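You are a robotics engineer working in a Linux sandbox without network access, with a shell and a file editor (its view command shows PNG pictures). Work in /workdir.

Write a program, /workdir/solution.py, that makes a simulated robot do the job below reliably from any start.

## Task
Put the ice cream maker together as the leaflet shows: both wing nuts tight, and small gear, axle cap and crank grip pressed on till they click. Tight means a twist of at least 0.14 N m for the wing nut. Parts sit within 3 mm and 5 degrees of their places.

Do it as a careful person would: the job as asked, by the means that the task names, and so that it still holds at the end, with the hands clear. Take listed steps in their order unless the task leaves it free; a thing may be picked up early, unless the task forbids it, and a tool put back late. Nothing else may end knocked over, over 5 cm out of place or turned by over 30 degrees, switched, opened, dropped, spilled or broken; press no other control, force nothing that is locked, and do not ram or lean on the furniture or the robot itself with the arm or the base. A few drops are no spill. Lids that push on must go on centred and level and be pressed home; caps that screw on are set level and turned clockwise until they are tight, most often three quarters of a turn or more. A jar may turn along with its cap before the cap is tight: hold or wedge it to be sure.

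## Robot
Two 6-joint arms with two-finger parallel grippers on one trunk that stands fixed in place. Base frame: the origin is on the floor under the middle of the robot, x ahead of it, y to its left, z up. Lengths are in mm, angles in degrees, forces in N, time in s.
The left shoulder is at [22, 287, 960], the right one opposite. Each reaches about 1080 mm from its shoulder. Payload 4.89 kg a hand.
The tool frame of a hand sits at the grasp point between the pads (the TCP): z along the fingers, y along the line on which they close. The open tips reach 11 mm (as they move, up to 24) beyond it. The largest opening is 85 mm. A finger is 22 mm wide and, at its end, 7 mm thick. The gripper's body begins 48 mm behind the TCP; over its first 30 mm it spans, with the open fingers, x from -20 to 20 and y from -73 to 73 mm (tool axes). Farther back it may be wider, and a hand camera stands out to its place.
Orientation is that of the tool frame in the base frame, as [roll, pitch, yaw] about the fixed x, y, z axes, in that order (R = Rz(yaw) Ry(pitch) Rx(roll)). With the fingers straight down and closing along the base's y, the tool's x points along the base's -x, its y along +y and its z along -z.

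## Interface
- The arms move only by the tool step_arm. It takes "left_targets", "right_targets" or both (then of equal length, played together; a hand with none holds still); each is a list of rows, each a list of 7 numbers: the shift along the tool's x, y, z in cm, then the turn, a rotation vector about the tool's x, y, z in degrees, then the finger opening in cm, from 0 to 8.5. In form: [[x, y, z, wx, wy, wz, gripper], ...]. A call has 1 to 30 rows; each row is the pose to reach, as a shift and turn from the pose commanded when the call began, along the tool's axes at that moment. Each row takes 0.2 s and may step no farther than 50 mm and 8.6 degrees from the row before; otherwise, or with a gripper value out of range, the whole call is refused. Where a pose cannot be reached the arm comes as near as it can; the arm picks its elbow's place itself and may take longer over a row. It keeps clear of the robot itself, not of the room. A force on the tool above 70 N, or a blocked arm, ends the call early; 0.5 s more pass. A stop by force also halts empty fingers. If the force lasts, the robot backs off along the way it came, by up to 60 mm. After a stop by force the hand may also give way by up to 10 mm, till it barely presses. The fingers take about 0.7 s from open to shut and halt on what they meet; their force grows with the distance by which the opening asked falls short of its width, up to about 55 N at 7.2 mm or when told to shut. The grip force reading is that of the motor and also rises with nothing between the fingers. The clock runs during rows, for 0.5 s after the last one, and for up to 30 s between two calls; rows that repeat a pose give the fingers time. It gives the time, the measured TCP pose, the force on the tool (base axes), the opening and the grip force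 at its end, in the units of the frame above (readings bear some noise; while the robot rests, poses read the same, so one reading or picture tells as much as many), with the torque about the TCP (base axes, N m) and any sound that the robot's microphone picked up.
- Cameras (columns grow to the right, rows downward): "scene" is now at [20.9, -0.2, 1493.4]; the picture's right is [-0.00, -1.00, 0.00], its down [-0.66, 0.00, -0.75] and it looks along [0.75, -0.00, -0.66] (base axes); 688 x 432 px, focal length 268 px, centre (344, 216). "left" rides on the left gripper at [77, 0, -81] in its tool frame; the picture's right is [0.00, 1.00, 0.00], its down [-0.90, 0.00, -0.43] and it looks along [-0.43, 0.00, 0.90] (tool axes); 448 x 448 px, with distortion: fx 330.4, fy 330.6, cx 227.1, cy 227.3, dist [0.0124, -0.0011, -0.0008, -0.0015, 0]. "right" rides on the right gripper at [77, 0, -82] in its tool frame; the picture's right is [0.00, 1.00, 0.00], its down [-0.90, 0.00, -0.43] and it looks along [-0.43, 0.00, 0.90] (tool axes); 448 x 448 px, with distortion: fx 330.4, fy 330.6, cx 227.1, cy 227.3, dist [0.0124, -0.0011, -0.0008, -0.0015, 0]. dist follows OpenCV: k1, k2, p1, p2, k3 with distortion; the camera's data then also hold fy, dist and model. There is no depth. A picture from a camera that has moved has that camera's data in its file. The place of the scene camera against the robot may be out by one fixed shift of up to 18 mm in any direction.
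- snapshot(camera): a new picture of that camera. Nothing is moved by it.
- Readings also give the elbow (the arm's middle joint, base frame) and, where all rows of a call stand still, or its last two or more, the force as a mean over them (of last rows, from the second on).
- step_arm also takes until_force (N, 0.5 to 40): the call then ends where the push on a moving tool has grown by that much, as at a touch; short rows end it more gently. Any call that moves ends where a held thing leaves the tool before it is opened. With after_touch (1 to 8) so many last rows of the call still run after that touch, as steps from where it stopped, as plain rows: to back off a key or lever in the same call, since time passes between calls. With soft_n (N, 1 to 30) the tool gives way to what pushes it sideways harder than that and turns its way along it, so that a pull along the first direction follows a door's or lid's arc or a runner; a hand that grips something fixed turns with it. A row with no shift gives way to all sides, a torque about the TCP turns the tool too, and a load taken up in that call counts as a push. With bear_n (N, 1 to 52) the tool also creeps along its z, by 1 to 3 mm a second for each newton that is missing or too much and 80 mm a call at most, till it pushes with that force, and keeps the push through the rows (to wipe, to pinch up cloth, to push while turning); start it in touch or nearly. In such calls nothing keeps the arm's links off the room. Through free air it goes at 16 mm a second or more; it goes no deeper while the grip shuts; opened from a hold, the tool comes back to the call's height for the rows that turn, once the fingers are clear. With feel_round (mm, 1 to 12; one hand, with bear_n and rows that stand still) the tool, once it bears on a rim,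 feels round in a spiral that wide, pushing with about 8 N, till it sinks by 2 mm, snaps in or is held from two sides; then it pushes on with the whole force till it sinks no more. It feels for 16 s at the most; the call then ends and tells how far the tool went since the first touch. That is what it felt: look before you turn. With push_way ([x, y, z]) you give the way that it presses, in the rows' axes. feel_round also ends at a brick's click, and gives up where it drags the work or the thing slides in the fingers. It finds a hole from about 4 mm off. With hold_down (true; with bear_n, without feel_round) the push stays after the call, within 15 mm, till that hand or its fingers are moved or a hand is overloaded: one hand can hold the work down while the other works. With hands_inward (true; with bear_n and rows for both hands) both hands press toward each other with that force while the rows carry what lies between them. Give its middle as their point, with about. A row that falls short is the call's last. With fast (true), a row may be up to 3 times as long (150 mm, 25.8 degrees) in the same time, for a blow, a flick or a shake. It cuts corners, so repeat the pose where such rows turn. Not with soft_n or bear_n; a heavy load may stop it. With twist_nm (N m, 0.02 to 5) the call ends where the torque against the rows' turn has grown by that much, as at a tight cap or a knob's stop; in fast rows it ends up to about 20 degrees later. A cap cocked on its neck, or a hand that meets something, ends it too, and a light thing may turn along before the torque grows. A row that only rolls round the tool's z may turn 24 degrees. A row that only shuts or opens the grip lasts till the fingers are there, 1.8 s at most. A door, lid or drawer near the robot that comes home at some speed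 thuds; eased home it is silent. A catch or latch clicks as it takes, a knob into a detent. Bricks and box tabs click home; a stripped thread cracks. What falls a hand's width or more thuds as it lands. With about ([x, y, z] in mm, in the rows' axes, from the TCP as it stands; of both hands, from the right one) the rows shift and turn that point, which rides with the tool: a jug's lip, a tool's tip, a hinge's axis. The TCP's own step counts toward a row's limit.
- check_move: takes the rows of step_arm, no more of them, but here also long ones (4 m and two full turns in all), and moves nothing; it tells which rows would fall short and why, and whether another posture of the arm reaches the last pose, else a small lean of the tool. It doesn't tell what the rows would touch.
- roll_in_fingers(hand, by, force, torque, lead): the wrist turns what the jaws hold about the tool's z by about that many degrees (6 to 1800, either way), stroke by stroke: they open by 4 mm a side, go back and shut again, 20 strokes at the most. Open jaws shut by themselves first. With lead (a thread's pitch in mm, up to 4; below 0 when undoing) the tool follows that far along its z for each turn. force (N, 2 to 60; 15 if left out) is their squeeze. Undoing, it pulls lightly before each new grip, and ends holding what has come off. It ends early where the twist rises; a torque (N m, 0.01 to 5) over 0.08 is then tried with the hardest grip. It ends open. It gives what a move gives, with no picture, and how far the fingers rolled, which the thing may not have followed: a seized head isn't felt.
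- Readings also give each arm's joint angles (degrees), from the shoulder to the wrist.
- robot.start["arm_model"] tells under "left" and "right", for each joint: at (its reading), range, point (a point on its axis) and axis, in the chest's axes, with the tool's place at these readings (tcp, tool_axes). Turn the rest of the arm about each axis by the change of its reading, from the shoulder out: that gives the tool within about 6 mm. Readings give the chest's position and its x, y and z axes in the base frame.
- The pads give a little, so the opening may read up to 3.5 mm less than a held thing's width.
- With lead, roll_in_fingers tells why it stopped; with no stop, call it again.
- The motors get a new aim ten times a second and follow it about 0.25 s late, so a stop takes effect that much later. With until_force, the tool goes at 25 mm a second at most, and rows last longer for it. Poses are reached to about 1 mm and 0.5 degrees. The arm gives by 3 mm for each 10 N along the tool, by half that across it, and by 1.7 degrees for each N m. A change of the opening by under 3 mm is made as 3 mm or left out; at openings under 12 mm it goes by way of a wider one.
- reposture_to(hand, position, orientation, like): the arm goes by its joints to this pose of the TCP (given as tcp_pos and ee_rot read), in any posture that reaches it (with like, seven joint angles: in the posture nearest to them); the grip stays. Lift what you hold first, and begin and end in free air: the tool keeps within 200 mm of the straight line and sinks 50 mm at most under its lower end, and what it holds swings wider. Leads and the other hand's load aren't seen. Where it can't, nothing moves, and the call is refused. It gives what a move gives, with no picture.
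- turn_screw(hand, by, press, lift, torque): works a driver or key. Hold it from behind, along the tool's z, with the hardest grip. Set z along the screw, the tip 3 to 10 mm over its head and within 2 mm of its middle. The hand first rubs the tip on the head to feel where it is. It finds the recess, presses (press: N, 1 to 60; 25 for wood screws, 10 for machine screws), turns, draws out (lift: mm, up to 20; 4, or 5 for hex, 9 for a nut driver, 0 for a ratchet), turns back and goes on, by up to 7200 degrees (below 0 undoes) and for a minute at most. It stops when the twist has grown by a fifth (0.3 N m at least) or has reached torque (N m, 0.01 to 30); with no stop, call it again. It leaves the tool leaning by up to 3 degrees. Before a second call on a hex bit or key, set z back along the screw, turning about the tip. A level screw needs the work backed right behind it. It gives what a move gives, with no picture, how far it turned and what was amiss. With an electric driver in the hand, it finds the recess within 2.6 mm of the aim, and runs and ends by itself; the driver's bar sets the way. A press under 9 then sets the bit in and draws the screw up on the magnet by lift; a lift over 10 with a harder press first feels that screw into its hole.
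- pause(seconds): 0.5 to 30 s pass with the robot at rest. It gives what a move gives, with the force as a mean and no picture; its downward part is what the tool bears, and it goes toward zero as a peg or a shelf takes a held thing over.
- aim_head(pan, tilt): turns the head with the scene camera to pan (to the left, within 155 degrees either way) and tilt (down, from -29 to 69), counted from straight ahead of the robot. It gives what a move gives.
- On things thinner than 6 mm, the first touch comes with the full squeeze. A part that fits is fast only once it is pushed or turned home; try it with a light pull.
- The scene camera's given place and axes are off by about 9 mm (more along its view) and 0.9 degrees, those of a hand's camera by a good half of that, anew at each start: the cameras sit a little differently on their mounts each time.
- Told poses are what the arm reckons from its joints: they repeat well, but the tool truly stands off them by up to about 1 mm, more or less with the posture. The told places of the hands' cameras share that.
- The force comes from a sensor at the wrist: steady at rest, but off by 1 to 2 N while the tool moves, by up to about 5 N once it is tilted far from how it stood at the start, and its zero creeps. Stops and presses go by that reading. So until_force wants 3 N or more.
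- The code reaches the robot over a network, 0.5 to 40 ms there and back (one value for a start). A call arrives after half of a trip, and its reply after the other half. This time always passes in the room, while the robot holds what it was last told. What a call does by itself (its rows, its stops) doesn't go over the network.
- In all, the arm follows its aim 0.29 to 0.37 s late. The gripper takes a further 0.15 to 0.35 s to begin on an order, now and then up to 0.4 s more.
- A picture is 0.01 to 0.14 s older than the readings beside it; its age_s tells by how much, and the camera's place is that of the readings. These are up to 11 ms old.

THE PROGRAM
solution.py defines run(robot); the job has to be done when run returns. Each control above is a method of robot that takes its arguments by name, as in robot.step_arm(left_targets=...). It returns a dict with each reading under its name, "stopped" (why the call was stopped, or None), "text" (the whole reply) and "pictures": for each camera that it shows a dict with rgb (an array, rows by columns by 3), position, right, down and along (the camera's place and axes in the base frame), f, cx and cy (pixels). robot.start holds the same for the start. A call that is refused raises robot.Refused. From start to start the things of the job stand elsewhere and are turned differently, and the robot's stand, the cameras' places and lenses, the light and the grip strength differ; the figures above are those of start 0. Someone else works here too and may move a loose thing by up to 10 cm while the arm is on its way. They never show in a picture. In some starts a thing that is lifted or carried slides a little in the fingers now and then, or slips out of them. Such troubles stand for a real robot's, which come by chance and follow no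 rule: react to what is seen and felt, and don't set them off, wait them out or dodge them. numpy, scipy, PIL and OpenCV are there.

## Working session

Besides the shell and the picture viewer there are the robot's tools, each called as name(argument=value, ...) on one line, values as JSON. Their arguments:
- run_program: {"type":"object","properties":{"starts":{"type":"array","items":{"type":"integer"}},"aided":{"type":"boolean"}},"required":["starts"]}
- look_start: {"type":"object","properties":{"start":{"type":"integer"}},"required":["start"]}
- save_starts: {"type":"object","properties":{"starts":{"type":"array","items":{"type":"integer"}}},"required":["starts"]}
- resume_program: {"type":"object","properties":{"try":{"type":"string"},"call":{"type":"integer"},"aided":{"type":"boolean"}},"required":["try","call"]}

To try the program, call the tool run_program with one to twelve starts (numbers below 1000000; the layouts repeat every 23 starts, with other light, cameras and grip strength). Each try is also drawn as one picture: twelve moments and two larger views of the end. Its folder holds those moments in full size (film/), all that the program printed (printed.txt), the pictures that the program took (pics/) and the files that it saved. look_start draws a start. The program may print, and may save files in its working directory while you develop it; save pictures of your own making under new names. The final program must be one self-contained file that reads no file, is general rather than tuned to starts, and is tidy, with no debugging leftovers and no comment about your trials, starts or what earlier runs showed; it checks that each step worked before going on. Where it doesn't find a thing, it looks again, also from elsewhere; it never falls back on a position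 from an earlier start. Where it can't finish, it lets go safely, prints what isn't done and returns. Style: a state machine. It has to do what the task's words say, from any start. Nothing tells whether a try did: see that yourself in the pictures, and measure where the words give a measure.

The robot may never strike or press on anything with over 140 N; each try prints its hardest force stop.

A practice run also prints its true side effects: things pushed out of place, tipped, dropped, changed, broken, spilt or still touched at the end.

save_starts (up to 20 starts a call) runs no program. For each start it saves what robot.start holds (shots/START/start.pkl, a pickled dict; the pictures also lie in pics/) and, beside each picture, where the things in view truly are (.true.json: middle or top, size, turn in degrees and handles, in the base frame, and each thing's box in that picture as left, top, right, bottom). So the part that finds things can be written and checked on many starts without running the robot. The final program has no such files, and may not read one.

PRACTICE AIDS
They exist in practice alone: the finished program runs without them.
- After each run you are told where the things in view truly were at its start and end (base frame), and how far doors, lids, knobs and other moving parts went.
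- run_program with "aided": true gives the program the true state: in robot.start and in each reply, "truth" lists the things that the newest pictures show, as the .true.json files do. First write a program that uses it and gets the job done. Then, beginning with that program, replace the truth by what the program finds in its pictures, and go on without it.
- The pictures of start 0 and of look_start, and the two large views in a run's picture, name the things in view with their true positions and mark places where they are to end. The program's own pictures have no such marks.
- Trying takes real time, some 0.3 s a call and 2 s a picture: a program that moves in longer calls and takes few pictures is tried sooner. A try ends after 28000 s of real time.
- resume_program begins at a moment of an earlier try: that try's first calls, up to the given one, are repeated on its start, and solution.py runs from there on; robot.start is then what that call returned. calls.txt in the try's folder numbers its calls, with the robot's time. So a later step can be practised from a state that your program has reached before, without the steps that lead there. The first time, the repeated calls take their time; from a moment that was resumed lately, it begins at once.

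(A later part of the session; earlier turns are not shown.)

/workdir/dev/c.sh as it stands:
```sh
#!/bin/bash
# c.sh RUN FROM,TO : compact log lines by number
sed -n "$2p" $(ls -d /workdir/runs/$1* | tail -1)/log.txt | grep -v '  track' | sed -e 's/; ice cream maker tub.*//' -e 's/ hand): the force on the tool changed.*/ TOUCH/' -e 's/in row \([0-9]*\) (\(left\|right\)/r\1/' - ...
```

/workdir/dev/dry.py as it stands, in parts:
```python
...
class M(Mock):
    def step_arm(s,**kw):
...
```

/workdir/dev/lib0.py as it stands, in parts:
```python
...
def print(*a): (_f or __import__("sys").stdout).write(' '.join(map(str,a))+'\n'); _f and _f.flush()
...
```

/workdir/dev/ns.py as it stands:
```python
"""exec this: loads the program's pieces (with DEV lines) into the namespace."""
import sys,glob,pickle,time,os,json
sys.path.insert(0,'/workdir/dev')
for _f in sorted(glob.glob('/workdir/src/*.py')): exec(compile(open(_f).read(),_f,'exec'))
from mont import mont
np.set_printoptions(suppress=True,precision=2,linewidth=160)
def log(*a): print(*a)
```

run_program(starts=[223,224,225,226,228,232,233,236,238,241,242,245], aided=true)

```text
start 223: the program ran to its end; ended at 1060 s after 510 calls; force stops 1, the hardest at 70 N; side effects: none; picture: runs/032_start223/film.png
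truly, at the start (base frame, mm): cream can middle [926.0, 116.0, 798.0], turned 75.0 degrees; dasher middle [725.0, 120.0, 820.0], turned -90.0 degrees; can cover middle [898.0, 232.0, 770.0], turned 96.0 degrees; gear bridge middle [863.0, -388.0, 783.0], turned 129.0 degrees; flanged bush middle [792.0, 217.0, 767.0], turned -180.0 degrees; wheel spacer middle [878.0, 313.0, 763.0], turned 66.0 degrees; crank wheel middle [764.0, -200.0, 774.0], turned 163.0 degrees; wing nut middle [760.0, 89.0, 766.0], turned 76.0 degrees; wing nut middle [648.0, 341.0, 766.0], turned -179.0 degrees; small gear middle [784.0, -418.0, 764.0], turned -26.0 degrees; axle cap middle [680.0, -335.0, 767.0], turned -90.0 degrees; crank grip middle [727.0, -340.0, 770.0], turned -124.0 degrees; ice cream maker work board middle [790.0, -50.0, 774.0], turned -90.0 degrees
truly, at the end (base frame, mm): cream can middle [837.0, -51.0, 810.0], turned 73.0 degrees; dasher middle [838.0, -51.0, 835.0], turned 90.0 degrees; can cover middle [838.0, -51.0, 854.0], turned 126.0 degrees; gear bridge middle [859.0, -52.0, 886.0], turned -90.0 degrees; flanged bush middle [838.0, -51.0, 876.0], turned -66.0 degrees; wheel spacer middle [894.0, -52.0, 880.0], turned 126.0 degrees; crank wheel middle [894.0, -52.0, 900.0], turned -91.0 degrees; wing nut middle [837.0, 22.0, 885.0], turned -3.0 degrees; wing nut middle [838.0, -125.0, 885.0], turned 38.0 degrees; small gear middle [838.0, -51.0, 890.0], turned -18.0 degrees; axle cap middle [895.0, -52.0, 904.0], turned 57.0 degrees; crank grip middle [925.0, -52.0, 913.0], turned -61.0 degrees
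truly, parts that move: kitchen scale tare button slides from 0 (shut) to 2 (open) mm: -0 at the start, -0 to -0 on the way, -0 at the end
The left wing nut is tight: 0.27 N m.
The right wing nut is tight: 0.26 N m.
The ice cream maker is put together.

start 224: the program ran to its end; ended at 1176 s after 530 calls; force stops 0; side effects: none; picture: runs/032_start224/film.png
truly, at the start (base frame, mm): cream can middle [833.0, 86.0, 798.0], turned 54.0 degrees; dasher middle [725.0, 70.0, 820.0], turned -90.0 degrees; can cover middle [842.0, 227.0, 770.0], turned -6.0 degrees; gear bridge middle [928.0, -392.0, 781.0], turned -108.0 degrees; flanged bush middle [747.0, 335.0, 758.0], turned -24.0 degrees; wheel spacer middle [801.0, 307.0, 763.0], turned -173.0 degrees; crank wheel middle [697.0, -211.0, 774.0], turned 178.0 degrees; wing nut middle [954.0, 203.0, 757.0], turned 61.0 degrees; wing nut middle [661.0, 220.0, 766.0], turned -95.0 degrees; small gear middle [781.0, -432.0, 764.0], turned 49.0 degrees; axle cap middle [670.0, -374.0, 767.0], turned -41.0 degrees; crank grip middle [680.0, -458.0, 770.0], turned 31.0 degrees
truly, at the end (base frame, mm): cream can middle [841.0, -101.0, 810.0], turned 14.0 degrees; dasher middle [841.0, -101.0, 835.0], turned 91.0 degrees; can cover middle [842.0, -100.0, 854.0], turned 98.0 degrees; gear bridge middle [863.0, -101.0, 886.0], turned -90.0 degrees; flanged bush middle [841.0, -100.0, 876.0], turned 36.0 degrees; wheel spacer middle [898.0, -101.0, 880.0], turned -102.0 degrees; crank wheel middle [898.0, -101.0, 900.0], turned -90.0 degrees; wing nut middle [841.0, -174.0, 885.0], turned -87.0 degrees; wing nut middle [841.0, -27.0, 885.0], turned -3.0 degrees; small gear middle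 [841.0, -101.0, 890.0], turned 54.0 degrees; axle cap middle [898.0, -101.0, 904.0], turned -38.0 degrees; crank grip middle [929.0, -101.0, 913.0], turned -145.0 degrees
truly, parts that move: salad spinner crank turns from 0 (shut) to 360 (open) degrees: 0 at the start, 0 to 0 on the way, 0 at the end
The left wing nut is tight: 0.28 N m.
The right wing nut is tight: 0.26 N m.
Setback (crank grip): the part has slipped out of the hand
The ice cream maker is put together.

start 225: the program ran to its end; ended at 1005 s after 483 calls; force stops 0; side effects: none; picture: runs/032_start225/film.png
truly, at the start (base frame, mm): cream can middle [854.0, 265.0, 798.0], turned 12.0 degrees; dasher middle [725.0, 270.0, 820.0], turned -90.0 degrees; can cover middle [896.0, 487.0, 770.0], turned -48.0 degrees; gear bridge middle [890.0, -191.0, 783.0], turned -35.0 degrees; flanged bush middle [737.0, 502.0, 767.0], turned -64.0 degrees; wheel spacer middle [738.0, 416.0, 763.0], turned 159.0 degrees; crank wheel middle [681.0, 14.0, 774.0], turned 147.0 degrees; wing nut middle [678.0, 242.0, 766.0], turned -59.0 degrees; wing nut middle [642.0, 285.0, 768.0], turned -180.0 degrees; small gear middle [743.0, -277.0, 764.0], turned -148.0 degrees; axle cap middle [662.0, -94.0, 767.0], turned 45.0 degrees; crank grip middle [788.0, -43.0, 770.0], turned -43.0 degrees; ice cream maker tub middle [840.0, 100.0, 824.0], turned -90.0 degrees; ice cream maker work board middle [790.0, 100.0, 774.0], turned -90.0 degrees
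truly, at the end (base frame, mm): cream can middle [841.0, 100.0, 810.0], turned 36.0 degrees; dasher middle [841.0, 100.0, 835.0], turned 78.0 degrees; can cover middle [841.0, 101.0, 854.0], turned -55.0 degrees; gear bridge middle [862.0, 100.0, 886.0], turned -91.0 degrees; flanged bush middle [841.0, 101.0, 876.0], turned -68.0 degrees; crank wheel middle [897.0, 99.0, 900.0], turned -92.0 degrees; wing nut middle [842.0, 174.0, 885.0], turned -93.0 degrees; wing nut middle [839.0, 27.0, 885.0], turned 85.0 degrees; small gear middle [841.0, 100.0, 890.0], turned 89.0 degrees; axle cap middle [897.0, 99.0, 904.0], turned -87.0 degrees; crank grip middle [928.0, 98.0, 913.0], turned -109.0 degrees
The left wing nut is tight: 0.28 N m.
The right wing nut is tight: 0.30 N m.
The ice cream maker is put together.

start 226: the program ran to its end; ended at 1083 s after 510 calls; force stops 0; side effects: none; picture: runs/032_start226/film.png
truly, at the start (base frame, mm): cream can middle [841.0, 171.0, 798.0], turned 7.0 degrees; dasher middle [725.0, 170.0, 820.0], turned -90.0 degrees; can cover middle [794.0, 397.0, 770.0], turned 106.0 degrees; gear bridge middle [867.0, -203.0, 786.0], turned -110.0 degrees; flanged bush middle [873.0, 274.0, 767.0], turned 81.0 degrees; wheel spacer middle [713.0, 395.0, 763.0], turned -3.0 degrees; crank wheel middle [682.0, -222.0, 774.0], turned -40.0 degrees; wing nut middle [688.0, 303.0, 766.0], turned -8.0 degrees; wing nut middle [658.0, 399.0, 766.0], turned -132.0 degrees; small gear middle [812.0, -346.0, 764.0], turned -169.0 degrees; axle cap middle [668.0, -317.0, 767.0], turned -145.0 degrees; crank grip middle [726.0, -110.0, 770.0], turned -90.0 degrees
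truly, at the end (base frame, mm): cream can middle [839.0, 1.0, 810.0], turned 30.0 degrees; dasher middle [839.0, 1.0, 835.0], turned 88.0 degrees; can cover middle [840.0, 1.0, 854.0], turned -177.0 degrees; gear bridge middle [861.0, 1.0, 886.0], turned -91.0 degrees; flanged bush middle [840.0, 2.0, 876.0], turned 179.0 degrees; crank wheel middle [896.0, 0.0, 900.0], turned -93.0 degrees; wing nut middle [840.0, 74.0, 885.0], turned -95.0 degrees; wing nut middle [838.0, -73.0, 885.0], turned 6.0 degrees; small gear middle [839.0, 2.0, 890.0], turned 89.0 degrees; axle cap middle [896.0, 0.0, 904.0], turned 67.0 degrees; crank grip middle [927.0, -1.0, 913.0], turned -107.0 degrees
truly, parts that move: salad spinner crank turns from 0 (shut) to 360 (open) degrees: 0 at the start, 0 to 0 on the way, 0 at the end; kitchen scale tare button slides from 0 (shut) to 2 (open) mm: -0 at the start, -0 to -0 on the way, -0 at the end
The left wing nut is tight: 0.30 N m.
The right wing nut is tight: 0.28 N m.
Setback (crank wheel): the part has slipped out of the hand
The ice cream maker is put together.

start 228: the program ran to its end; ended at 1736 s after 744 calls; force stops 0; side effects: none; picture: runs/032_start228/film.png
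truly, at the start (base frame, mm): cream can middle [886.0, 168.0, 798.0], turned 109.0 degrees; dasher middle [775.0, 170.0, 820.0], turned -90.0 degrees; can cover middle [890.0, 307.0, 770.0], turned 75.0 degrees; gear bridge middle [944.0, -263.0, 785.0], turned 112.0 degrees; flanged bush middle [785.0, 307.0, 767.0], turned -54.0 degrees; wheel spacer middle [828.0, 419.0, 763.0], turned -46.0 degrees; crank wheel middle [780.0, -153.0, 774.0], turned -5.0 degrees; wing nut middle [759.0, 237.0, 766.0], turned 28.0 degrees; wing nut middle [696.0, 316.0, 766.0], turned -179.0 degrees; small gear middle [854.0, -364.0, 764.0], turned -158.0 degrees; axle cap middle [719.0, -230.0, 767.0], turned -108.0 degrees; crank grip middle [916.0, -114.0, 770.0], turned -13.0 degrees; ice cream maker work board middle [840.0, 0.0, 774.0], turned -90.0 degrees
truly, at the end (base frame, mm): cream can middle [889.0, 2.0, 810.0], turned 138.0 degrees; can cover middle [890.0, 1.0, 854.0], turned 131.0 degrees; gear bridge middle [911.0, 2.0, 886.0], turned -89.0 degrees; flanged bush middle [785.0, 307.0, 767.0], turned -54.0 degrees; wheel spacer middle [828.0, 419.0, 763.0], turned -46.0 degrees; crank wheel middle [780.0, -153.0, 774.0], turned -5.0 degrees; wing nut middle [764.0, 77.0, 768.0], turned -136.0 degrees; wing nut middle [889.0, 75.0, 885.0], turned -92.0 degrees; small gear middle [854.0, -364.0, 764.0], turned -158.0 degrees; axle cap middle [719.0, -230.0, 767.0], turned -108.0 degrees; crank grip middle [918.0, -110.0, 770.0], turned 66.0 degrees
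truly, parts that move: kitchen scale tare button slides from 0 (shut) to 2 (open) mm: -0 at the start, -0 to -0 on the way, -0 at the end
Setback (can cover): the part is not in the hand
Setback (gear bridge): the part is not in the hand
Setback (gear bridge): the part is not in the machine
Setback (gear bridge): the fingers met something
Setback (gear bridge): the part is not where it was
Setback (gear bridge): something is missing
Setback (gear bridge): the part is not where it was
Setback (gear bridge): the part is not where it was
Setback (gear bridge): the part is not where it was
Setback (gear bridge): something is missing
Setback (gear bridge): the part is not where it was
Setback (gear bridge): the part is not in the hand
Setback (left wing nut): the part has slipped out of the hand
The left wing nut is tight: 0.24 N m.
Setback (right wing nut): the part has slipped out of the hand
Not done: right wing nut, flanged bush, wheel spacer, small gear, crank wheel, axle cap, crank grip.

start 232: the program ran to its end; ended at 1260 s after 506 calls; force stops 0; side effects: none; picture: runs/032_start232/film.png
truly, at the start (base frame, mm): cream can middle [920.0, 70.0, 798.0], turned -90.0 degrees; dasher middle [775.0, 70.0, 820.0], turned -90.0 degrees; can cover middle [920.0, 190.0, 770.0], turned -90.0 degrees; gear bridge middle [931.0, -354.0, 786.0], turned 103.0 degrees; flanged bush middle [897.0, 278.0, 767.0], turned -171.0 degrees; wheel spacer middle [800.0, 315.0, 763.0], turned 24.0 degrees; crank wheel middle [765.0, -280.0, 774.0], turned -90.0 degrees; wing nut middle [730.0, 109.0, 766.0], turned -151.0 degrees; wing nut middle [664.0, 291.0, 756.0], turned 34.0 degrees; small gear middle [812.0, -361.0, 764.0], turned -62.0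 degrees; axle cap middle [730.0, -385.0, 767.0], turned -90.0 degrees; crank grip middle [760.0, -455.0, 777.0], turned -90.0 degrees
truly, at the end (base frame, mm): cream can middle [890.0, -99.0, 810.0], turned -61.0 degrees; can cover middle [890.0, -98.0, 854.0], turned -54.0 degrees; gear bridge middle [911.0, -97.0, 886.0], turned -89.0 degrees; wheel spacer middle [800.0, 315.0, 763.0], turned 24.0 degrees; crank wheel middle [765.0, -280.0, 774.0], turned -90.0 degrees; small gear middle [812.0, -361.0, 764.0], turned -62.0 degrees; axle cap middle [730.0, -385.0, 767.0], turned -90.0 degrees; crank grip middle [760.0, -455.0, 777.0], turned -90.0 degrees
truly, parts that move: kitchen scale tare button slides from 0 (shut) to 2 (open) mm: -0 at the start, -0 to -0 on the way, -0 at the end
Setback (left wing nut): the part sits badly in the hand
The left wing nut is tight: 0.28 N m.
Setback (right wing nut): the part is not in the hand
The right wing nut is tight: 0.27 N m.
Setback (wheel spacer): no grasp suits the part
Setback (wheel spacer): no grasp suits the part
Setback (wheel spacer): no grasp suits the part
Setback (wheel spacer): no grasp suits the part
Setback (wheel spacer): no grasp suits the part
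Setback (wheel spacer): no grasp suits the part
Setback (wheel spacer): no grasp suits the part
Setback (wheel spacer): no grasp suits the part
Setback (wheel spacer): no grasp suits the part
Setback (wheel spacer): no grasp suits the part
Setback (wheel spacer): no grasp suits the part
Setback (wheel spacer): no grasp suits the part
Not done: wheel spacer, small gear, crank wheel, axle cap, crank grip.

start 233: the program ran to its end; ended at 1077 s after 495 calls; force stops 0; side effects: none; picture: runs/032_start233/film.png
truly, at the start (base frame, mm): cream can middle [920.0, 120.0, 798.0], turned -90.0 degrees; dasher middle [775.0, 120.0, 820.0], turned -90.0 degrees; can cover middle [920.0, 240.0, 770.0], turned -90.0 degrees; gear bridge middle [947.0, -342.0, 782.0], turned -152.0 degrees; flanged bush middle [812.0, 394.0, 761.0], turned 2.0 degrees; wheel spacer middle [897.0, 345.0, 763.0], turned 112.0 degrees; crank wheel middle [751.0, -245.0, 774.0], turned 61.0 degrees; wing nut middle [739.0, 96.0, 766.0], turned -25.0 degrees; wing nut middle [680.0, 163.0, 759.0], turned 117.0 degrees; small gear middle [888.0, -433.0, 764.0], turned -129.0 degrees; axle cap middle [730.0, -335.0, 767.0], turned -90.0 degrees; crank grip middle [764.0, -394.0, 770.0], turned -54.0 degrees
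truly, at the end (base frame, mm): cream can middle [889.0, -50.0, 810.0], turned -67.0 degrees; dasher middle [889.0, -50.0, 835.0], turned -89.0 degrees; can cover middle [889.0, -50.0, 854.0], turned -57.0 degrees; gear bridge middle [910.0, -50.0, 886.0], turned -89.0 degrees; flanged bush middle [890.0, -50.0, 876.0], turned -156.0 degrees; wheel spacer middle [946.0, -50.0, 880.0], turned 163.0 degrees; crank wheel middle [946.0, -50.0, 900.0], turned -90.0 degrees; wing nut middle [888.0, 24.0, 885.0], turned 10.0 degrees; wing nut middle [890.0, -123.0, 885.0], turned -39.0 degrees; small gear middle [889.0, -50.0, 890.0], turned 91.0 degrees; axle cap middle [946.0, -49.0, 904.0], turned 131.0 degrees; crank grip middle [977.0, -49.0, 913.0], turned -77.0 degrees
truly, parts that move: salad spinner crank turns from 0 (shut) to 360 (open) degrees: 0 at the start, 0 to 0 on the way, 0 at the end; kitchen scale tare button slides from 0 (shut) to 2 (open) mm: -0 at the start, -0 to -0 on the way, -0 at the end
The left wing nut is tight: 0.26 N m.
The right wing nut is tight: 0.27 N m.
The ice cream maker is put together.

start 236: the program ran to its end; ended at 1636 s after 750 calls; force stops 0; side effects: none; picture: runs/032_start236/film.png
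truly, at the start (base frame, mm): cream can middle [891.0, 204.0, 798.0], turned -166.0 degrees; dasher middle [775.0, 220.0, 820.0], turned -90.0 degrees; can cover middle [916.0, 435.0, 770.0], turned -130.0 degrees; gear bridge middle [911.0, -180.0, 786.0], turned -90.0 degrees; flanged bush middle [905.0, 318.0, 767.0], turned -40.0 degrees; wheel spacer middle [815.0, 415.0, 763.0], turned 12.0 degrees; crank wheel middle [793.0, -104.0, 774.0], turned -16.0 degrees; wing nut middle [964.0, 334.0, 766.0], turned -177.0 degrees; wing nut middle [680.0, 407.0, 757.0], turned -96.0 degrees; small gear middle [841.0, -326.0, 764.0], turned -1.0 degrees; axle cap middle [710.0, -273.0, 767.0], turned -19.0 degrees; crank grip middle [781.0, -202.0, 770.0], turned 18.0 degrees; ice cream maker work board middle [840.0, 50.0, 774.0], turned -90.0 degrees; ice cream maker tub middle [890.0, 50.0, 824.0], turned -90.0 degrees
truly, at the end (base frame, mm): cream can middle [892.0, 52.0, 810.0], turned -127.0 degrees; dasher middle [892.0, 52.0, 835.0], turned 89.0 degrees; can cover middle [893.0, 52.0, 854.0], turned -99.0 degrees; gear bridge middle [914.0, 51.0, 886.0], turned -91.0 degrees; flanged bush middle [893.0, 53.0, 876.0], turned -56.0 degrees; crank wheel middle [949.0, 50.0, 900.0], turned -93.0 degrees; wing nut middle [890.0, -22.0, 885.0], turned -169.0 degrees; wing nut middle [894.0, 125.0, 885.0], turned -65.0 degrees; small gear middle [892.0, 53.0, 890.0], turned -56.0 degrees; axle cap middle [949.0, 51.0, 904.0], turned 38.0 degrees; crank grip middle [980.0, 49.0, 913.0], turned 107.0 degrees
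truly, parts that move: kitchen scale tare button slides from 0 (shut) to 2 (open) mm: -0 at the start, -0 to -0 on the way, -0 at the end
Setback (cream can): the part has slipped out of the hand
Setback (cream can): something is missing
Setback (cream can): the part finds no way in
The left wing nut is tight: 0.24 N m.
Setback (right wing nut): the part has slipped out of the hand
The right wing nut is tight: 0.26 N m.
The ice cream maker is put together.

start 238: the program ran to its end; ended at 1242 s after 573 calls; force stops 0; side effects: none; picture: runs/032_start238/film.png
truly, at the start (base frame, mm): cream can middle [964.0, 231.0, 798.0], turned 69.0 degrees; dasher middle [775.0, 220.0, 820.0], turned -90.0 degrees; can cover middle [827.0, 473.0, 769.0], turned 179.0 degrees; gear bridge middle [952.0, -245.0, 781.0], turned -163.0 degrees; flanged bush middle [887.0, 338.0, 767.0], turned -13.0 degrees; wheel spacer middle [931.0, 379.0, 763.0], turned 44.0 degrees; crank wheel middle [738.0, -1.0, 774.0], turned 121.0 degrees; wing nut middle [826.0, 204.0, 766.0], turned -111.0 degrees; wing nut middle [681.0, 417.0, 758.0], turned -80.0 degrees; small gear middle [887.0, -332.0, 764.0], turned 109.0 degrees; axle cap middle [714.0, -216.0, 767.0], turned -14.0 degrees; crank grip middle [771.0, -268.0, 770.0], turned -46.0 degrees; ice cream maker work board middle [840.0, 50.0, 774.0], turned -90.0 degrees; ice cream maker tub middle [890.0, 50.0, 824.0], turned -90.0 degrees
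truly, at the end (base frame, mm): cream can middle [888.0, 51.0, 810.0], turned 61.0 degrees; dasher middle [888.0, 52.0, 835.0], turned 90.0 degrees; can cover middle [888.0, 51.0, 854.0], turned 98.0 degrees; gear bridge middle [909.0, 51.0, 886.0], turned -90.0 degrees; flanged bush middle [888.0, 52.0, 876.0], turned -24.0 degrees; crank wheel middle [944.0, 51.0, 900.0], turned -92.0 degrees; wing nut middle [888.0, 124.0, 885.0], turned -170.0 degrees; wing nut middle [888.0, -23.0, 885.0], turned -173.0 degrees; small gear middle [888.0, 52.0, 890.0], turned 90.0 degrees; axle cap middle [945.0, 51.0, 904.0], turned 70.0 degrees; crank grip middle [975.0, 50.0, 913.0], turned 133.0 degrees
truly, parts that move: kitchen scale tare button slides from 0 (shut) to 2 (open) mm: -0 at the start, -0 to -0 on the way, -0 at the end
The left wing nut is tight: 0.25 N m.
The right wing nut is tight: 0.24 N m.
Setback (flanged bush): the part has moved
Setback (flanged bush): the part is not where it was
The ice cream maker is put together.

start 241: the program ran to its end; ended at 1154 s after 531 calls; force stops 0; side effects: none; picture: runs/032_start241/film.png
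truly, at the start (base frame, mm): cream can middle [920.0, 220.0, 798.0], turned -90.0 degrees; dasher middle [775.0, 220.0, 820.0], turned -90.0 degrees; can cover middle [912.0, 444.0, 770.0], turned -161.0 degrees; gear bridge middle [911.0, -180.0, 786.0], turned -90.0 degrees; flanged bush middle [924.0, 335.0, 767.0], turned -174.0 degrees; wheel spacer middle [819.0, 374.0, 763.0], turned -173.0 degrees; crank wheel middle [785.0, -120.0, 774.0], turned 78.0 degrees; wing nut middle [809.0, 235.0, 766.0], turned 36.0 degrees; wing nut middle [745.0, 450.0, 766.0], turned -4.0 degrees; small gear middle [821.0, -265.0, 764.0], turned -123.0 degrees; axle cap middle [721.0, -272.0, 767.0], turned -90.0 degrees; crank grip middle [768.0, -294.0, 770.0], turned 148.0 degrees
truly, at the end (base frame, mm): cream can middle [891.0, 52.0, 810.0], turned -67.0 degrees; dasher middle [892.0, 52.0, 835.0], turned 90.0 degrees; can cover middle [892.0, 52.0, 854.0], turned -131.0 degrees; gear bridge middle [914.0, 51.0, 886.0], turned -90.0 degrees; flanged bush middle [893.0, 52.0, 876.0], turned 171.0 degrees; crank wheel middle [949.0, 51.0, 900.0], turned -90.0 degrees; wing nut middle [892.0, -22.0, 885.0], turned 57.0 degrees; wing nut middle [892.0, 125.0, 885.0], turned 11.0 degrees; small gear middle [892.0, 52.0, 890.0], turned 161.0 degrees; axle cap middle [949.0, 51.0, 904.0], turned -84.0 degrees; crank grip middle [980.0, 51.0, 913.0], turned 153.0 degrees
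truly, parts that move: kitchen scale tare button slides from 0 (shut) to 2 (open) mm: -0 at the start, -0 to -0 on the way, -0 at the end
The left wing nut is tight: 0.25 N m.
The right wing nut is tight: 0.24 N m.
Setback (crank wheel): the part has slipped out of the hand
The ice cream maker is put together.

start 242: the program ran to its end; ended at 1267 s after 588 calls; force stops 0; side effects: none; picture: runs/032_start242/film.png
truly, at the start (base frame, mm): cream can middle [920.0, 170.0, 798.0], turned -90.0 degrees; dasher middle [775.0, 170.0, 820.0], turned -90.0 degrees; can cover middle [920.0, 290.0, 770.0], turned -90.0 degrees; gear bridge middle [916.0, -319.0, 783.0], turned -116.0 degrees; flanged bush middle [894.0, 395.0, 767.0], turned -12.0 degrees; wheel spacer middle [823.0, 394.0, 763.0], turned 37.0 degrees; crank wheel middle [730.0, -130.0, 774.0], turned -133.0 degrees; wing nut middle [1009.0, 225.0, 757.0], turned 1.0 degrees; wing nut middle [723.0, 260.0, 766.0], turned 165.0 degrees; small gear middle [811.0, -303.0, 764.0], turned 149.0 degrees; axle cap middle [711.0, -231.0, 767.0], turned -133.0 degrees; crank grip middle [760.0, -355.0, 777.0], turned -90.0 degrees
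truly, at the end (base frame, mm): cream can middle [890.0, 1.0, 810.0], turned -80.0 degrees; can cover middle [891.0, 1.0, 854.0], turned -50.0 degrees; gear bridge middle [912.0, 0.0, 886.0], turned -90.0 degrees; crank wheel middle [947.0, 0.0, 900.0], turned -88.0 degrees; small gear middle [891.0, 0.0, 890.0], turned 87.0 degrees; crank grip middle [978.0, 1.0, 913.0], turned 172.0 degrees
truly, parts that move: kitchen scale tare button slides from 0 (shut) to 2 (open) mm: -0 at the start, -0 to -0 on the way, -0 at the end
The left wing nut is tight: 0.24 N m.
The right wing nut is tight: 0.25 N m.
Setback (crank wheel): the part has moved
Setback (crank wheel): the part is not where it was
Setback (crank wheel): the part has slipped out of the hand
The ice cream maker is put together.

start 245: the program ran to its end; ended at 1712 s after 762 calls; force stops 0; side effects: none; picture: runs/032_start245/film.png
truly, at the start (base frame, mm): cream can middle [950.0, 277.0, 798.0], turned 11.0 degrees; dasher middle [775.0, 270.0, 820.0], turned -90.0 degrees; can cover middle [945.0, 408.0, 770.0], turned 154.0 degrees; gear bridge middle [940.0, -155.0, 786.0], turned 107.0 degrees; flanged bush middle [847.0, 393.0, 767.0], turned -76.0 degrees; wheel spacer middle [773.0, 440.0, 763.0], turned 25.0 degrees; crank wheel middle [765.0, -80.0, 774.0], turned -90.0 degrees; wing nut middle [836.0, 220.0, 766.0], turned -39.0 degrees; wing nut middle [701.0, 424.0, 766.0], turned -114.0 degrees; small gear middle [883.0, -265.0, 764.0], turned 84.0 degrees; axle cap middle [716.0, -160.0, 767.0], turned 81.0 degrees; crank grip middle [773.0, -184.0, 770.0], turned -43.0 degrees; ice cream maker tub middle [890.0, 100.0, 824.0], turned -90.0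 degrees; ice cream maker work board middle [840.0, 100.0, 774.0], turned -90.0 degrees
truly, at the end (base frame, mm): cream can middle [890.0, 98.0, 810.0], turned 2.0 degrees; dasher middle [890.0, 99.0, 835.0], turned 98.0 degrees; can cover middle [891.0, 99.0, 854.0], turned 140.0 degrees; gear bridge middle [912.0, 98.0, 886.0], turned -90.0 degrees; flanged bush middle [891.0, 99.0, 876.0], turned 53.0 degrees; crank wheel middle [947.0, 98.0, 900.0], turned -93.0 degrees; wing nut middle [890.0, 25.0, 885.0], turned 165.0 degrees; wing nut middle [891.0, 172.0, 885.0], turned 85.0 degrees; small gear middle [890.0, 99.0, 890.0], turned 55.0 degrees; axle cap middle [947.0, 98.0, 904.0], turned -180.0 degrees; crank grip middle [978.0, 96.0, 913.0], turned 131.0 degrees
truly, parts that move: kitchen scale tare button slides from 0 (shut) to 2 (open) mm: -0 at the start, -0 to -0 on the way, -0 at the end
Setback (left wing nut): the part is not in the hand
Setback (left wing nut): the fingers met something
Setback (left wing nut): the fingers met something
Setback (left wing nut): the fingers met something
Setback (left wing nut): the fingers met something
Setback (left wing nut): the fingers met something
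Setback (left wing nut): the fingers met something
Setback (left wing nut): the fingers met something
Setback (left wing nut): the part is not in the hand
The left wing nut is tight: 0.32 N m.
The right wing nut is tight: 0.26 N m.
The ice cream maker is put together.
```

```bash
cd /workdir; grep -n "^look\|^plan\|^found spacer\|TROUBLE" runs/032_start232/log.txt | tail -42 | head -8 | cut -c1-150; grep -n "^board\|^found" runs/032_start232/log.txt | cut -c1-120; echo; grep -n "70 N\|over 70\|force on the tool rose\|above" runs/032_start223/log.txt | cut -c1-220; grep -n "^    \." runs/032_start223/log.txt | grep -v "changed\|TOUCH" | awk 'length>150' | cut -c1-250 | head
```

```text
468:look 0.69 [671.1 276.1 757.1] tilt 90.1 yaw -113.9 #77
471:plan [663.  279.7 757.1] tilt 90.1 yaw -113.9 roll -18 8.58 right w 9.2 lean 17.55 to [ 754.5 -157.   761.9] tilt 24.0 yaw 30.0
495:look 0.76 [ 753.9 -156.2  759.1] tilt 0.0 yaw 30.3 #79
498:plan [ 753.9 -156.2  768. ] tilt 0.0 yaw 30.3 roll 0 1.74 right w 14 lean 0.02 to None
599:look 0.85 [897.1 278.6 759.2] tilt 0.0 yaw -2.4 #90
602:plan [897.1 278.6 767.7] tilt 0.0 yaw -2.4 roll 0 3.06 left w 24 lean 23.96 to None
639:look 0.55 [1080.4  127.7  762. ] tilt 89.8 yaw 0.0 #97
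642:plan [1080.4  123.2  762. ] tilt 89.8 yaw 0.0 roll -1 inf left w 24 lean 90.1 to None
21:board [840.2 -99.4 759. ] tilt 0.0 yaw -0.0 leaflet [1086.9  -81.5  750.2] tilt 0.0 yaw 6.2 0.56
22:found wheel 1.19 [ 765.1 -279.4  774.1] tilt 0.1 yaw 0.1 roll -0
23:found bridge 1.1 [ 931.  -353.6  786.8] tilt 5.0 yaw -166.8 roll 2
24:found cover 1.09 [920.1 190.7 769.9] tilt 0.1 yaw -0.2 roll 0
25:found tub 0.78 [890.6 -99.5 824.3] tilt 0.1 yaw -179.9 roll -0
26:found dasher 0.77 [775.1  70.6 820.3] tilt 0.1 yaw -0.1 roll -0
27:found can 0.68 [920.   70.7 798.1] tilt 0.1 yaw -2.6 roll -0
28:found cap 1.06 [ 729.9 -384.5  766.9] tilt 0.0 yaw -1.3 roll 0
29:found gear 0.95 [ 812.2 -360.4  763.8] tilt 0.0 yaw -7.7 roll 0
30:found grip 0.89 [ 759.9 -454.6  777.1] tilt 0.0 yaw -4.6 roll -0
31:found bush 0.89 [897.  278.6 767.5] tilt 0.0 yaw -1.6 roll 0
32:found nut 0.84 [730.  110.3 766. ] tilt 91.5 yaw -151.1 roll -2
33:found spacer 0.74 [1083.3  124.4  762. ] tilt 88.8 yaw 3.8 roll 5
34:found nut 0.73 [663.9 292.4 755.8] tilt 121.2 yaw -146.1 roll 1
450:board [840.  -99.5 759. ] tilt 0.0 yaw -0.0 leaflet [1086.7  -81.2  750.2] tilt 0.0 yaw 6.2 0.61
460:found nut 0.69 [662.9 279.7 757. ] tilt 88.5 yaw -113.5 roll -13

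336:    . 214 [487.1] l n20 {'twist_nm': 0.1} p[836.7, 23.7, 903.5] F[0.1, -0.3, 0.4] T[0.22, 0.02, -0.06] w12.8 in row 11 (right hand): the force on the tool passed its limit at 70 N (the readings are from after th 
336:    . 214 [487.1] l n20 {'twist_nm': 0.1} p[836.7, 23.7, 903.5] F[0.1, -0.3, 0.4] T[0.22, 0.02, -0.06] w12.8 in row 11 (right hand): the force on the tool passed its limit at 70 N (the readings are from after th 
473:    . 307 [714.2] r n20 {'twist_nm': 0.1} p[838.4, -125.0, 903.8] F[-0.4, 0.8, 0.1] T[-0.08, -0.04, -0.06] w12.8 in row 8 (right hand): the torque grew by the amount asked; the commanded pose is now the measured one 
```

```bash
cd /workdir && grep -n "^look\|^plan\|^found\|TROUBLE\|^check\|^seated\|^set down" runs/032_start228/log.txt | sed -n 22,80p | cut -c1-140
```

```text
125:look 0.83 [890.6 306.9 759.4] tilt 0.1 yaw -4.4 #18
128:plan [890.6 306.9 770.2] tilt 0.1 yaw -4.4 roll 0 1.95 left w 23.6 lean 16.0 to None
136:!! TROUBLE Trouble('the part is not in the hand') 
150:found cover 0.91 [904.4 212.5 770.1] tilt 0.0 yaw 8.0 roll 0
155:look 0.82 [904.7 211.4 759.4] tilt 0.1 yaw 10.5 #24
158:plan [904.7 211.4 770.1] tilt 0.1 yaw 10.5 roll 0 1.99 left w 23.6 lean 15.95 to None
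179:seated 84.22 of 84
187:check 0.57 off [-0.35 -0.34  1.27] tilt 0.16 yaw 119.86 #30
194:look 1.1 [ 962.  -253.5  766.8] tilt 4.9 yaw -158.0 #31
197:plan [ 943.1 -262.9  786.8] tilt 4.9 yaw -158.0 roll 1 1.99 right w 9.4 lean 35.91 to None
222:seated 99.88 of 108
223:!! TROUBLE Trouble('the part is not in the hand') 
232:check 0.21 off [-0.68  2.26 -0.11] tilt 0.92 yaw 0.15 #36
234:!! TROUBLE Trouble('the part is not in the machine') 
267:found bridge 0.91 [948.2 -11.3 851.3] tilt 151.7 yaw 4.8 roll -28
273:look 0.54 [925.9   7.1 861.6] tilt 132.5 yaw 11.0 #45
276:plan [925.9   9.9 832.7] tilt 132.5 yaw 11.0 roll -47 17.61 right w 26.0 lean 24.0 to [ 800.2 -283.5  829.9] tilt 132.5 yaw 150.0
284:!! TROUBLE Trouble('the fingers met something') 
293:look 0.34 [901.  -14.8 812.4] tilt 11.0 yaw 31.6 #47
295:!! TROUBLE Trouble('the part is not where it was') 
346:!! TROUBLE Trouble('something is missing') 
356:found bridge 0.65 [927.4 -18.9 848.8] tilt 151.1 yaw 0.6 roll -29
363:look 0.4 [915.3 -19.  876.5] tilt 138.4 yaw 1.7 #59
365:!! TROUBLE Trouble('the part is not where it was') 
415:found bridge 0.56 [1123.5  294.7  757.5] tilt 158.8 yaw -150.7 roll 21
422:look 0.09 [1139.5  273.6  768. ] tilt 159.1 yaw 93.2 #67
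424:!! TROUBLE Trouble('the part is not where it was') 
473:found bridge 0.8 [938.5 -17.5 843.7] tilt 152.9 yaw -6.0 roll -27
479:look 0.39 [934.4   3.  837.6] tilt 6.5 yaw 175.0 #75
481:!! TROUBLE Trouble('the part is not where it was') 
531:!! TROUBLE Trouble('something is missing') 
564:found bridge 0.93 [920.  -42.3 852.8] tilt 151.0 yaw -122.7 roll 17
570:look 0.53 [941.9 -22.1 862.7] tilt 151.0 yaw -115.4 #91
572:!! TROUBLE Trouble('the part is not where it was') 
624:found bridge 0.59 [905.2   1.2 862.5] tilt 152.8 yaw -179.8 roll 27
631:look 0.61 [899.4  -2.6 881.9] tilt 162.2 yaw -2.3 #101
634:plan [914.   -4.4 856.9] tilt 162.2 yaw -2.3 roll -18 17.79 right w 26.5 lean 34.55 to [ 803.8 -286.6  814.7] tilt 162.2 yaw 150.0
645:!! TROUBLE Trouble('the part is not in the hand') 
654:check 0.62 off [-0.74 -0.25  0.51] tilt 0.34 yaw 0.03 #104
663:look 0.94 [756.5 244.9 766.5] tilt 88.6 yaw 28.2 #105
666:plan [760.8 237.  766.7] tilt 88.6 yaw 28.2 roll -17 14.1 left w 9.2 lean 28.28 to [763.2  66.6 766.3] tilt 88.0 yaw -90.0
678:!! TROUBLE Trouble('the part has slipped out of the hand') 
687:look 0.85 [698.2 307.3 767.1] tilt 90.2 yaw -177.8 #107
690:plan [697.8 316.2 767.1] tilt 90.2 yaw -177.8 roll 16 8.71 left w 9.2 lean 16.42 to [906.5 291.2 762.1] tilt 24.0 yaw 0.0
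703:set down [906.2 291.1 763. ] tilt 23.9 yaw 0.1
712:look 0.82 [905.8 290.8 759.7] tilt 0.0 yaw -2.2 #109
715:plan [905.8 290.8 768.7] tilt 0.0 yaw -2.2 roll 0 1.93 left w 14 lean 8.0 to None
734:seated 123.86 of 123
741:check 0.57 off [-0.35  0.33  7.57] tilt 0.71 yaw -1.15 #115
808:check 0.56 off [-0.11  0.59  1.11] tilt 1.52 yaw 89.62 #119
825:found nut 0.73 [772.8 190.2 770.3] tilt 1.5 yaw 160.9 roll 1
831:look 0.89 [772.9 190.3 760.4] tilt 0.4 yaw 160.8 #130
834:plan [773.  190.3 769.3] tilt 0.4 yaw 160.8 roll 0 10.4 left w 33 lean 0.38 to [756.2  60.6 759.3] tilt 0.0 yaw 30.0
846:!! TROUBLE Trouble('the part has slipped out of the hand') 
```

```bash
cd /workdir && S=300 C=6 python3 dev/notes.py 032_start228 35 36 45 && cp /tmp/n.png /tmp/n1.png && S=260 python3 dev/notes.py 032_start232 97 && dev/c.sh 032_start228 203,233 130; T=1 dev/c.sh 032_start223 330,345 170; ls runs/032_start223; grep -n "^214\|^213" runs/032_start223/calls.txt | cut -c1-300
```

```text
 . 125 [262.4] r n13 {uf4.5} p[909.2,-268.2,807.6] F[-0.6,0.2,0.6] w19.9 
 . 126 [263.5] r n2 p[908.8,-267.2,808.3] F[-0.1,0.1,0.5] w19.9 
 . 127 [265] r n2 p[908.8,-267.2,808.5] F[-0.1,-0.3,1] w10 
 . 128 [266.5] r n4 {uf15} p[908.9,-267.1,822.6] F[-0.2,-0.1,0.4] w10 
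== line_up gear bridge call 128 time 266.5
 . 129 [267.9] r n1 p[909.3,-266.9,842.1] F[0.1,-0.1,-1.5] w10 
 . 130 [272.2] r n18 p[929.7,-120.2,962.5] F[-0.6,0,-1.7] w10 
 . 131 [277.3] r n22 p[946.2,-11,937.5] F[1,0.6,3.5] w10 
held 0.1 slip [ 0.19 0.05 -0. ] moved [ 0.1 0.17 -0.01] [-0.12 0.19 0.15] [891.9 -0.6 897.9] tilt 0.3 yaw -0.4 #33
 truth gear bridge [913,3,906] yaw -95 tilt 7 z [880,932]
machine 0.52 [889.7 -0.9 759. ] tilt 0 yaw 0.3 #34
== insert gear bridge call 132 time 277.3
 . 133 [278.7] r n2 p[945.1,-11.1,937.4] F[0,0.1,0.9] w10 
 . 134 [280] r n16 {uf4} p[944.3,-10.5,937] F[-0.8,0.2,-0.6] w10 r4 TOUCH
peck 0 off [ 0.13 -0.11] foot 138.48 gate 130
 . 135 [282.4] r n11 {uf10} p[944.1,-10.2,922.3] F[-0.1,0.1,0.3] w0 r10 hand): the held thing left the tool; the commanded pose is
 push [-0.07 0.19] foot 123.78
 . 136 [285.8] r n13 {uf6} p[944,-10.6,898.4] F[-0.6,0.3,0.7] w0 
seated 99.88 of 108
!! TROUBLE Trouble(the part is not in the hand) 
== recover gear bridge call 136 time 285.8
 . 137 [287.3] r n2 p[944,-10.6,898.4] F[-0.5,0.3,0.7] w19.9 
 . 138 [289.8] r n6 {uf15} p[937.2,-35.5,928.9] F[-0.8,0.4,0.5] w19.9 
== check gear bridge call 138 time 289.8
 . 139 [290.9] r n1 p[937.2,-35.8,949.4] F[-0.5,0.1,0] w19.9 
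 . 140 [295] r n17 p[794.1,27.5,1051.1] F[-0.4,0,-0.4] w85.2 
 . 142 [298] r n11 p[827.6,-87.5,1051.2] F[-0.9,0.7,0.1] w85.2 
machine 0.32 [889.6 0.4 759.2] tilt 0 yaw 0.4 #35
check 0.21 off [-0.68 2.26 -0.11] tilt 0.92 yaw 0.15 #36
 truth gear bridge [922,4,889] yaw -87 tilt 42 z [839,939]
 . 210 [470] l n20 {twist_nm: 0.1} p[837.6,23.6,903.4] F[-0.1,2.6,0.3] T[0.03,-0.01,-0.01] w12.8 
stroke 10 angle 85.29 twist 0
 . 211 [473] l n9 p[837.5,22.3,903.8] F[-0.5,-0.7,0.3] T[0.08,-0.07,-0.03] w44 
 . 212 [481] l n20 {twist_nm: 0.1} p[837.8,23.5,903.4] F[-0.3,3.3,0.4] T[0.02,0.03,0.02] w12.8 
stroke 11 angle 85.09 twist 0
 . 213 [484] l n9 p[836.9,22.2,903.6] F[0,-0.7,0.2] T[0.09,0,0] w44 
 . 214 [487.1] l n20 {twist_nm: 0.1} p[836.7,23.7,903.5] F[0.1,-0.3,0.4] T[0.22,0.02,-0.06] w12.8 r11 hand): the force on the tool passed its limit at 70 N (the readings 
 . 215 [488.1] l n2 p[836.8,23.8,903.5] F[-0.1,-0.3,0.2] T[0.01,-0.07,0.02] w12.8 
 . 216 [489.2] l n2 p[836.8,23.7,903.5] F[1,-0.5,0.3] T[0.05,0.03,0.03] w12.8 
 . 217 [490.2] l n2 p[836.9,23.8,903.5] F[0.9,0.3,0.4] T[0.04,0.17,0.08] w12.8 
 . 218 [491.2] l n2 p[837,23.8,903.5] F[-0.5,0,0.8] T[0.07,-0.09,0.15] w12.8 
 . 219 [492.2] l n2 p[837.1,23.9,903.5] F[0.4,0.3,0.5] T[0.04,-0.04,0.16] w12.8 
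 . 220 [493.2] l n2 p[837.1,24,903.5] F[0.3,-0.1,-0.2] T[0.19,-0.06,0.2] w12.8 
 . 221 [494.2] l n2 p[837.2,24.1,903.6] F[0.6,0,0] T[0.1,0.04,0.27] w12.8 
stroke 12 angle -1.21 twist 0.27
 . 222 [495.7] l n2 p[836.3,24.1,903.5] F[0.7,-0.8,0.2] T[0.09,0.1,-0.01] w44 
calls.txt
film
film.png
log.txt
notes.pkl
pics
printed.txt
solution.py
213:213 484.0 s step_arm
214:214 487.1 s step_arm
```

View /tmp/n1.png

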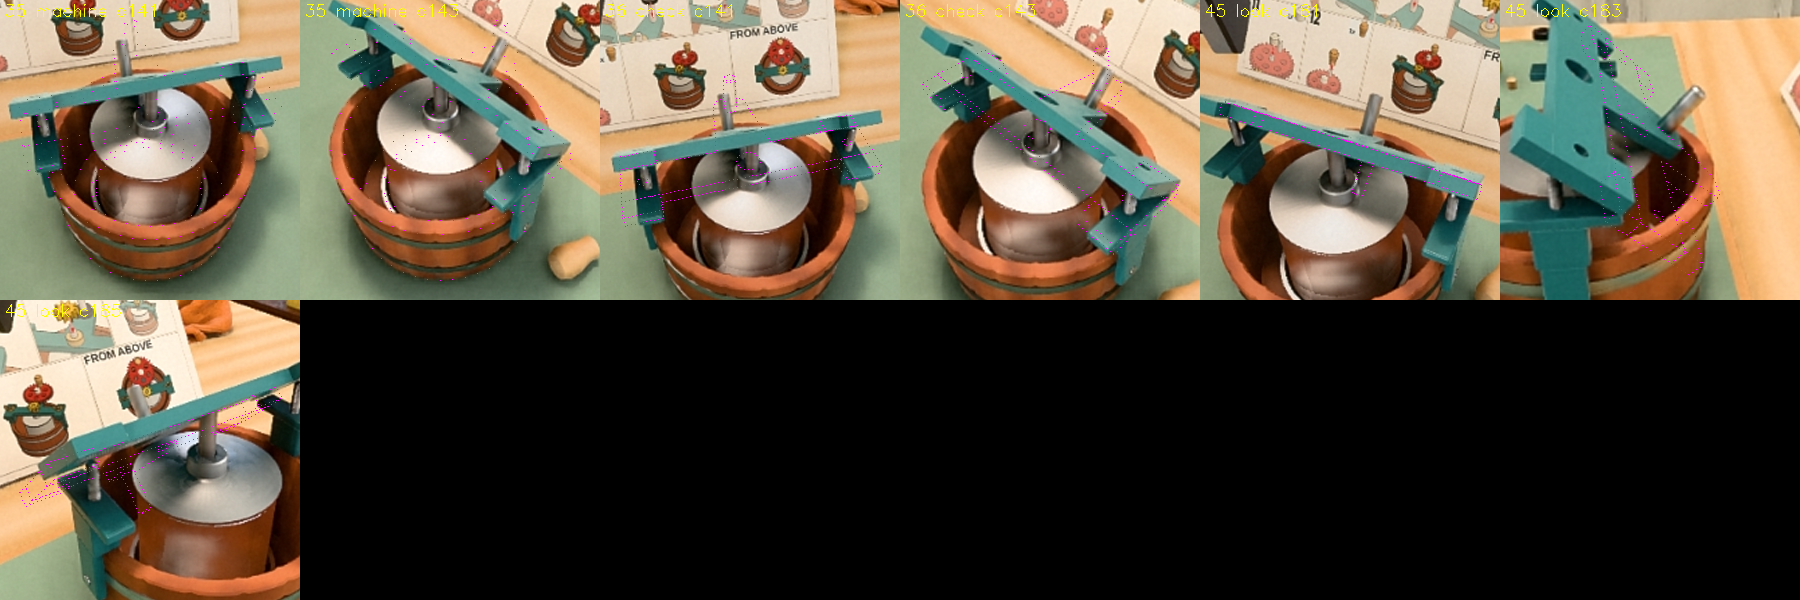

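View /tmp/n.png

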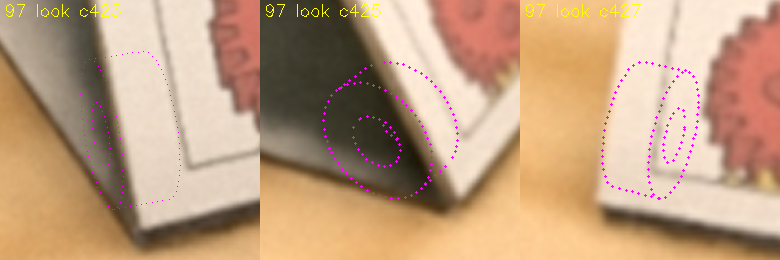

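```bash
cd /workdir && cat dev/exp.py; cp solution.py /tmp/sol_dev.py; cat > solution.py <<'E'
def run(robot):
    def p(tag, r):
        print(tag, r['time'], 'R', r['right_tcp_pos'], r['right_wrist_force'], r['right_ft_torque'], r['right_width'], 'L', r['left_wrist_force'], r['left_ft_torque'][2], (r['stopped'] or '')[:120], [l for l in r['text'].splitlines() if l.startswith('heard')])
    p('start', robot.start)
    p('shut', robot.step_arm(left_targets=[[0, 0, 0, 0, 0, 0, 0]]))
    for k in range(12):
        r = robot.step_arm(left_targets=[[0, 0, 0, 0, 0, 9.5, 0]], twist_nm=0.1)
        p(k, r)
        if r['left_ft_torque'][2] > 0.2: break
E
grep -n "^== steady" runs/032_start223/log.txt; dev/c.sh 032_start223 283,296 150
```

```text
"""exp.py FILE: solution.py = src (without dev tail) + an experiment"""
import sys,glob
src=''.join(open(f).read()+'\n\n' for f in sorted(glob.glob('/workdir/src/*.py')))
open('/workdir/solution.py','w').write(src+open(sys.argv[1]).read())
285:== steady left wing nut call 179 time 371.9
421:== steady right wing nut call 272 time 598.7
check 0.55 off [0.51 0.34 7.34] tilt 1.55 yaw 91.53 #41
 truth wing nut [840,23,891] yaw 90 tilt 0 z [882,900]; wing nut [650,341,766] yaw -179 tilt 90 z [754,777]
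== steady left wing nut call 179 time 371.9
steady right price 3.52 [ -0. -85.8 117. ] tilt 116 yaw -90
 . 180 [376.4] l n16 p[520.3,499,1032.8] F[0.4,-0.3,0.5] w85.2 
 . 181 [380.4] r n17 p[838,-190.4,903.1] F[-0.2,2,0.3] w64.4 
 . 182 [383.9] r n14 {uf4.5} p[837.6,-136.8,877.2] F[-0.6,1.9,0.3] w64.4 
 . 183 [384.9] r n2 p[838.7,-137.9,876.4] F[-0.5,2,0.8] w64.4 
 . 184 [387.1] r n2 p[838.9,-137.8,876.7] F[0.2,0.2,0.4] w54.1 
== screw left wing nut call 184 time 387.1
 . 185 [391.2] l n17 p[836.7,20.4,938.7] F[0.1,-0.5,0.2] w44.4 
machine 0.46 [837.8 -51.2 759.2] tilt 0 yaw -0 #42
 base bridge 0.5 [ -0.1 0.1 108. ] tilt 0 yaw 0 #43
 . 187 [392.2] l n1 p[835.9,21.6,925.9] F[0.5,-0.1,0.3] w44.4 
```

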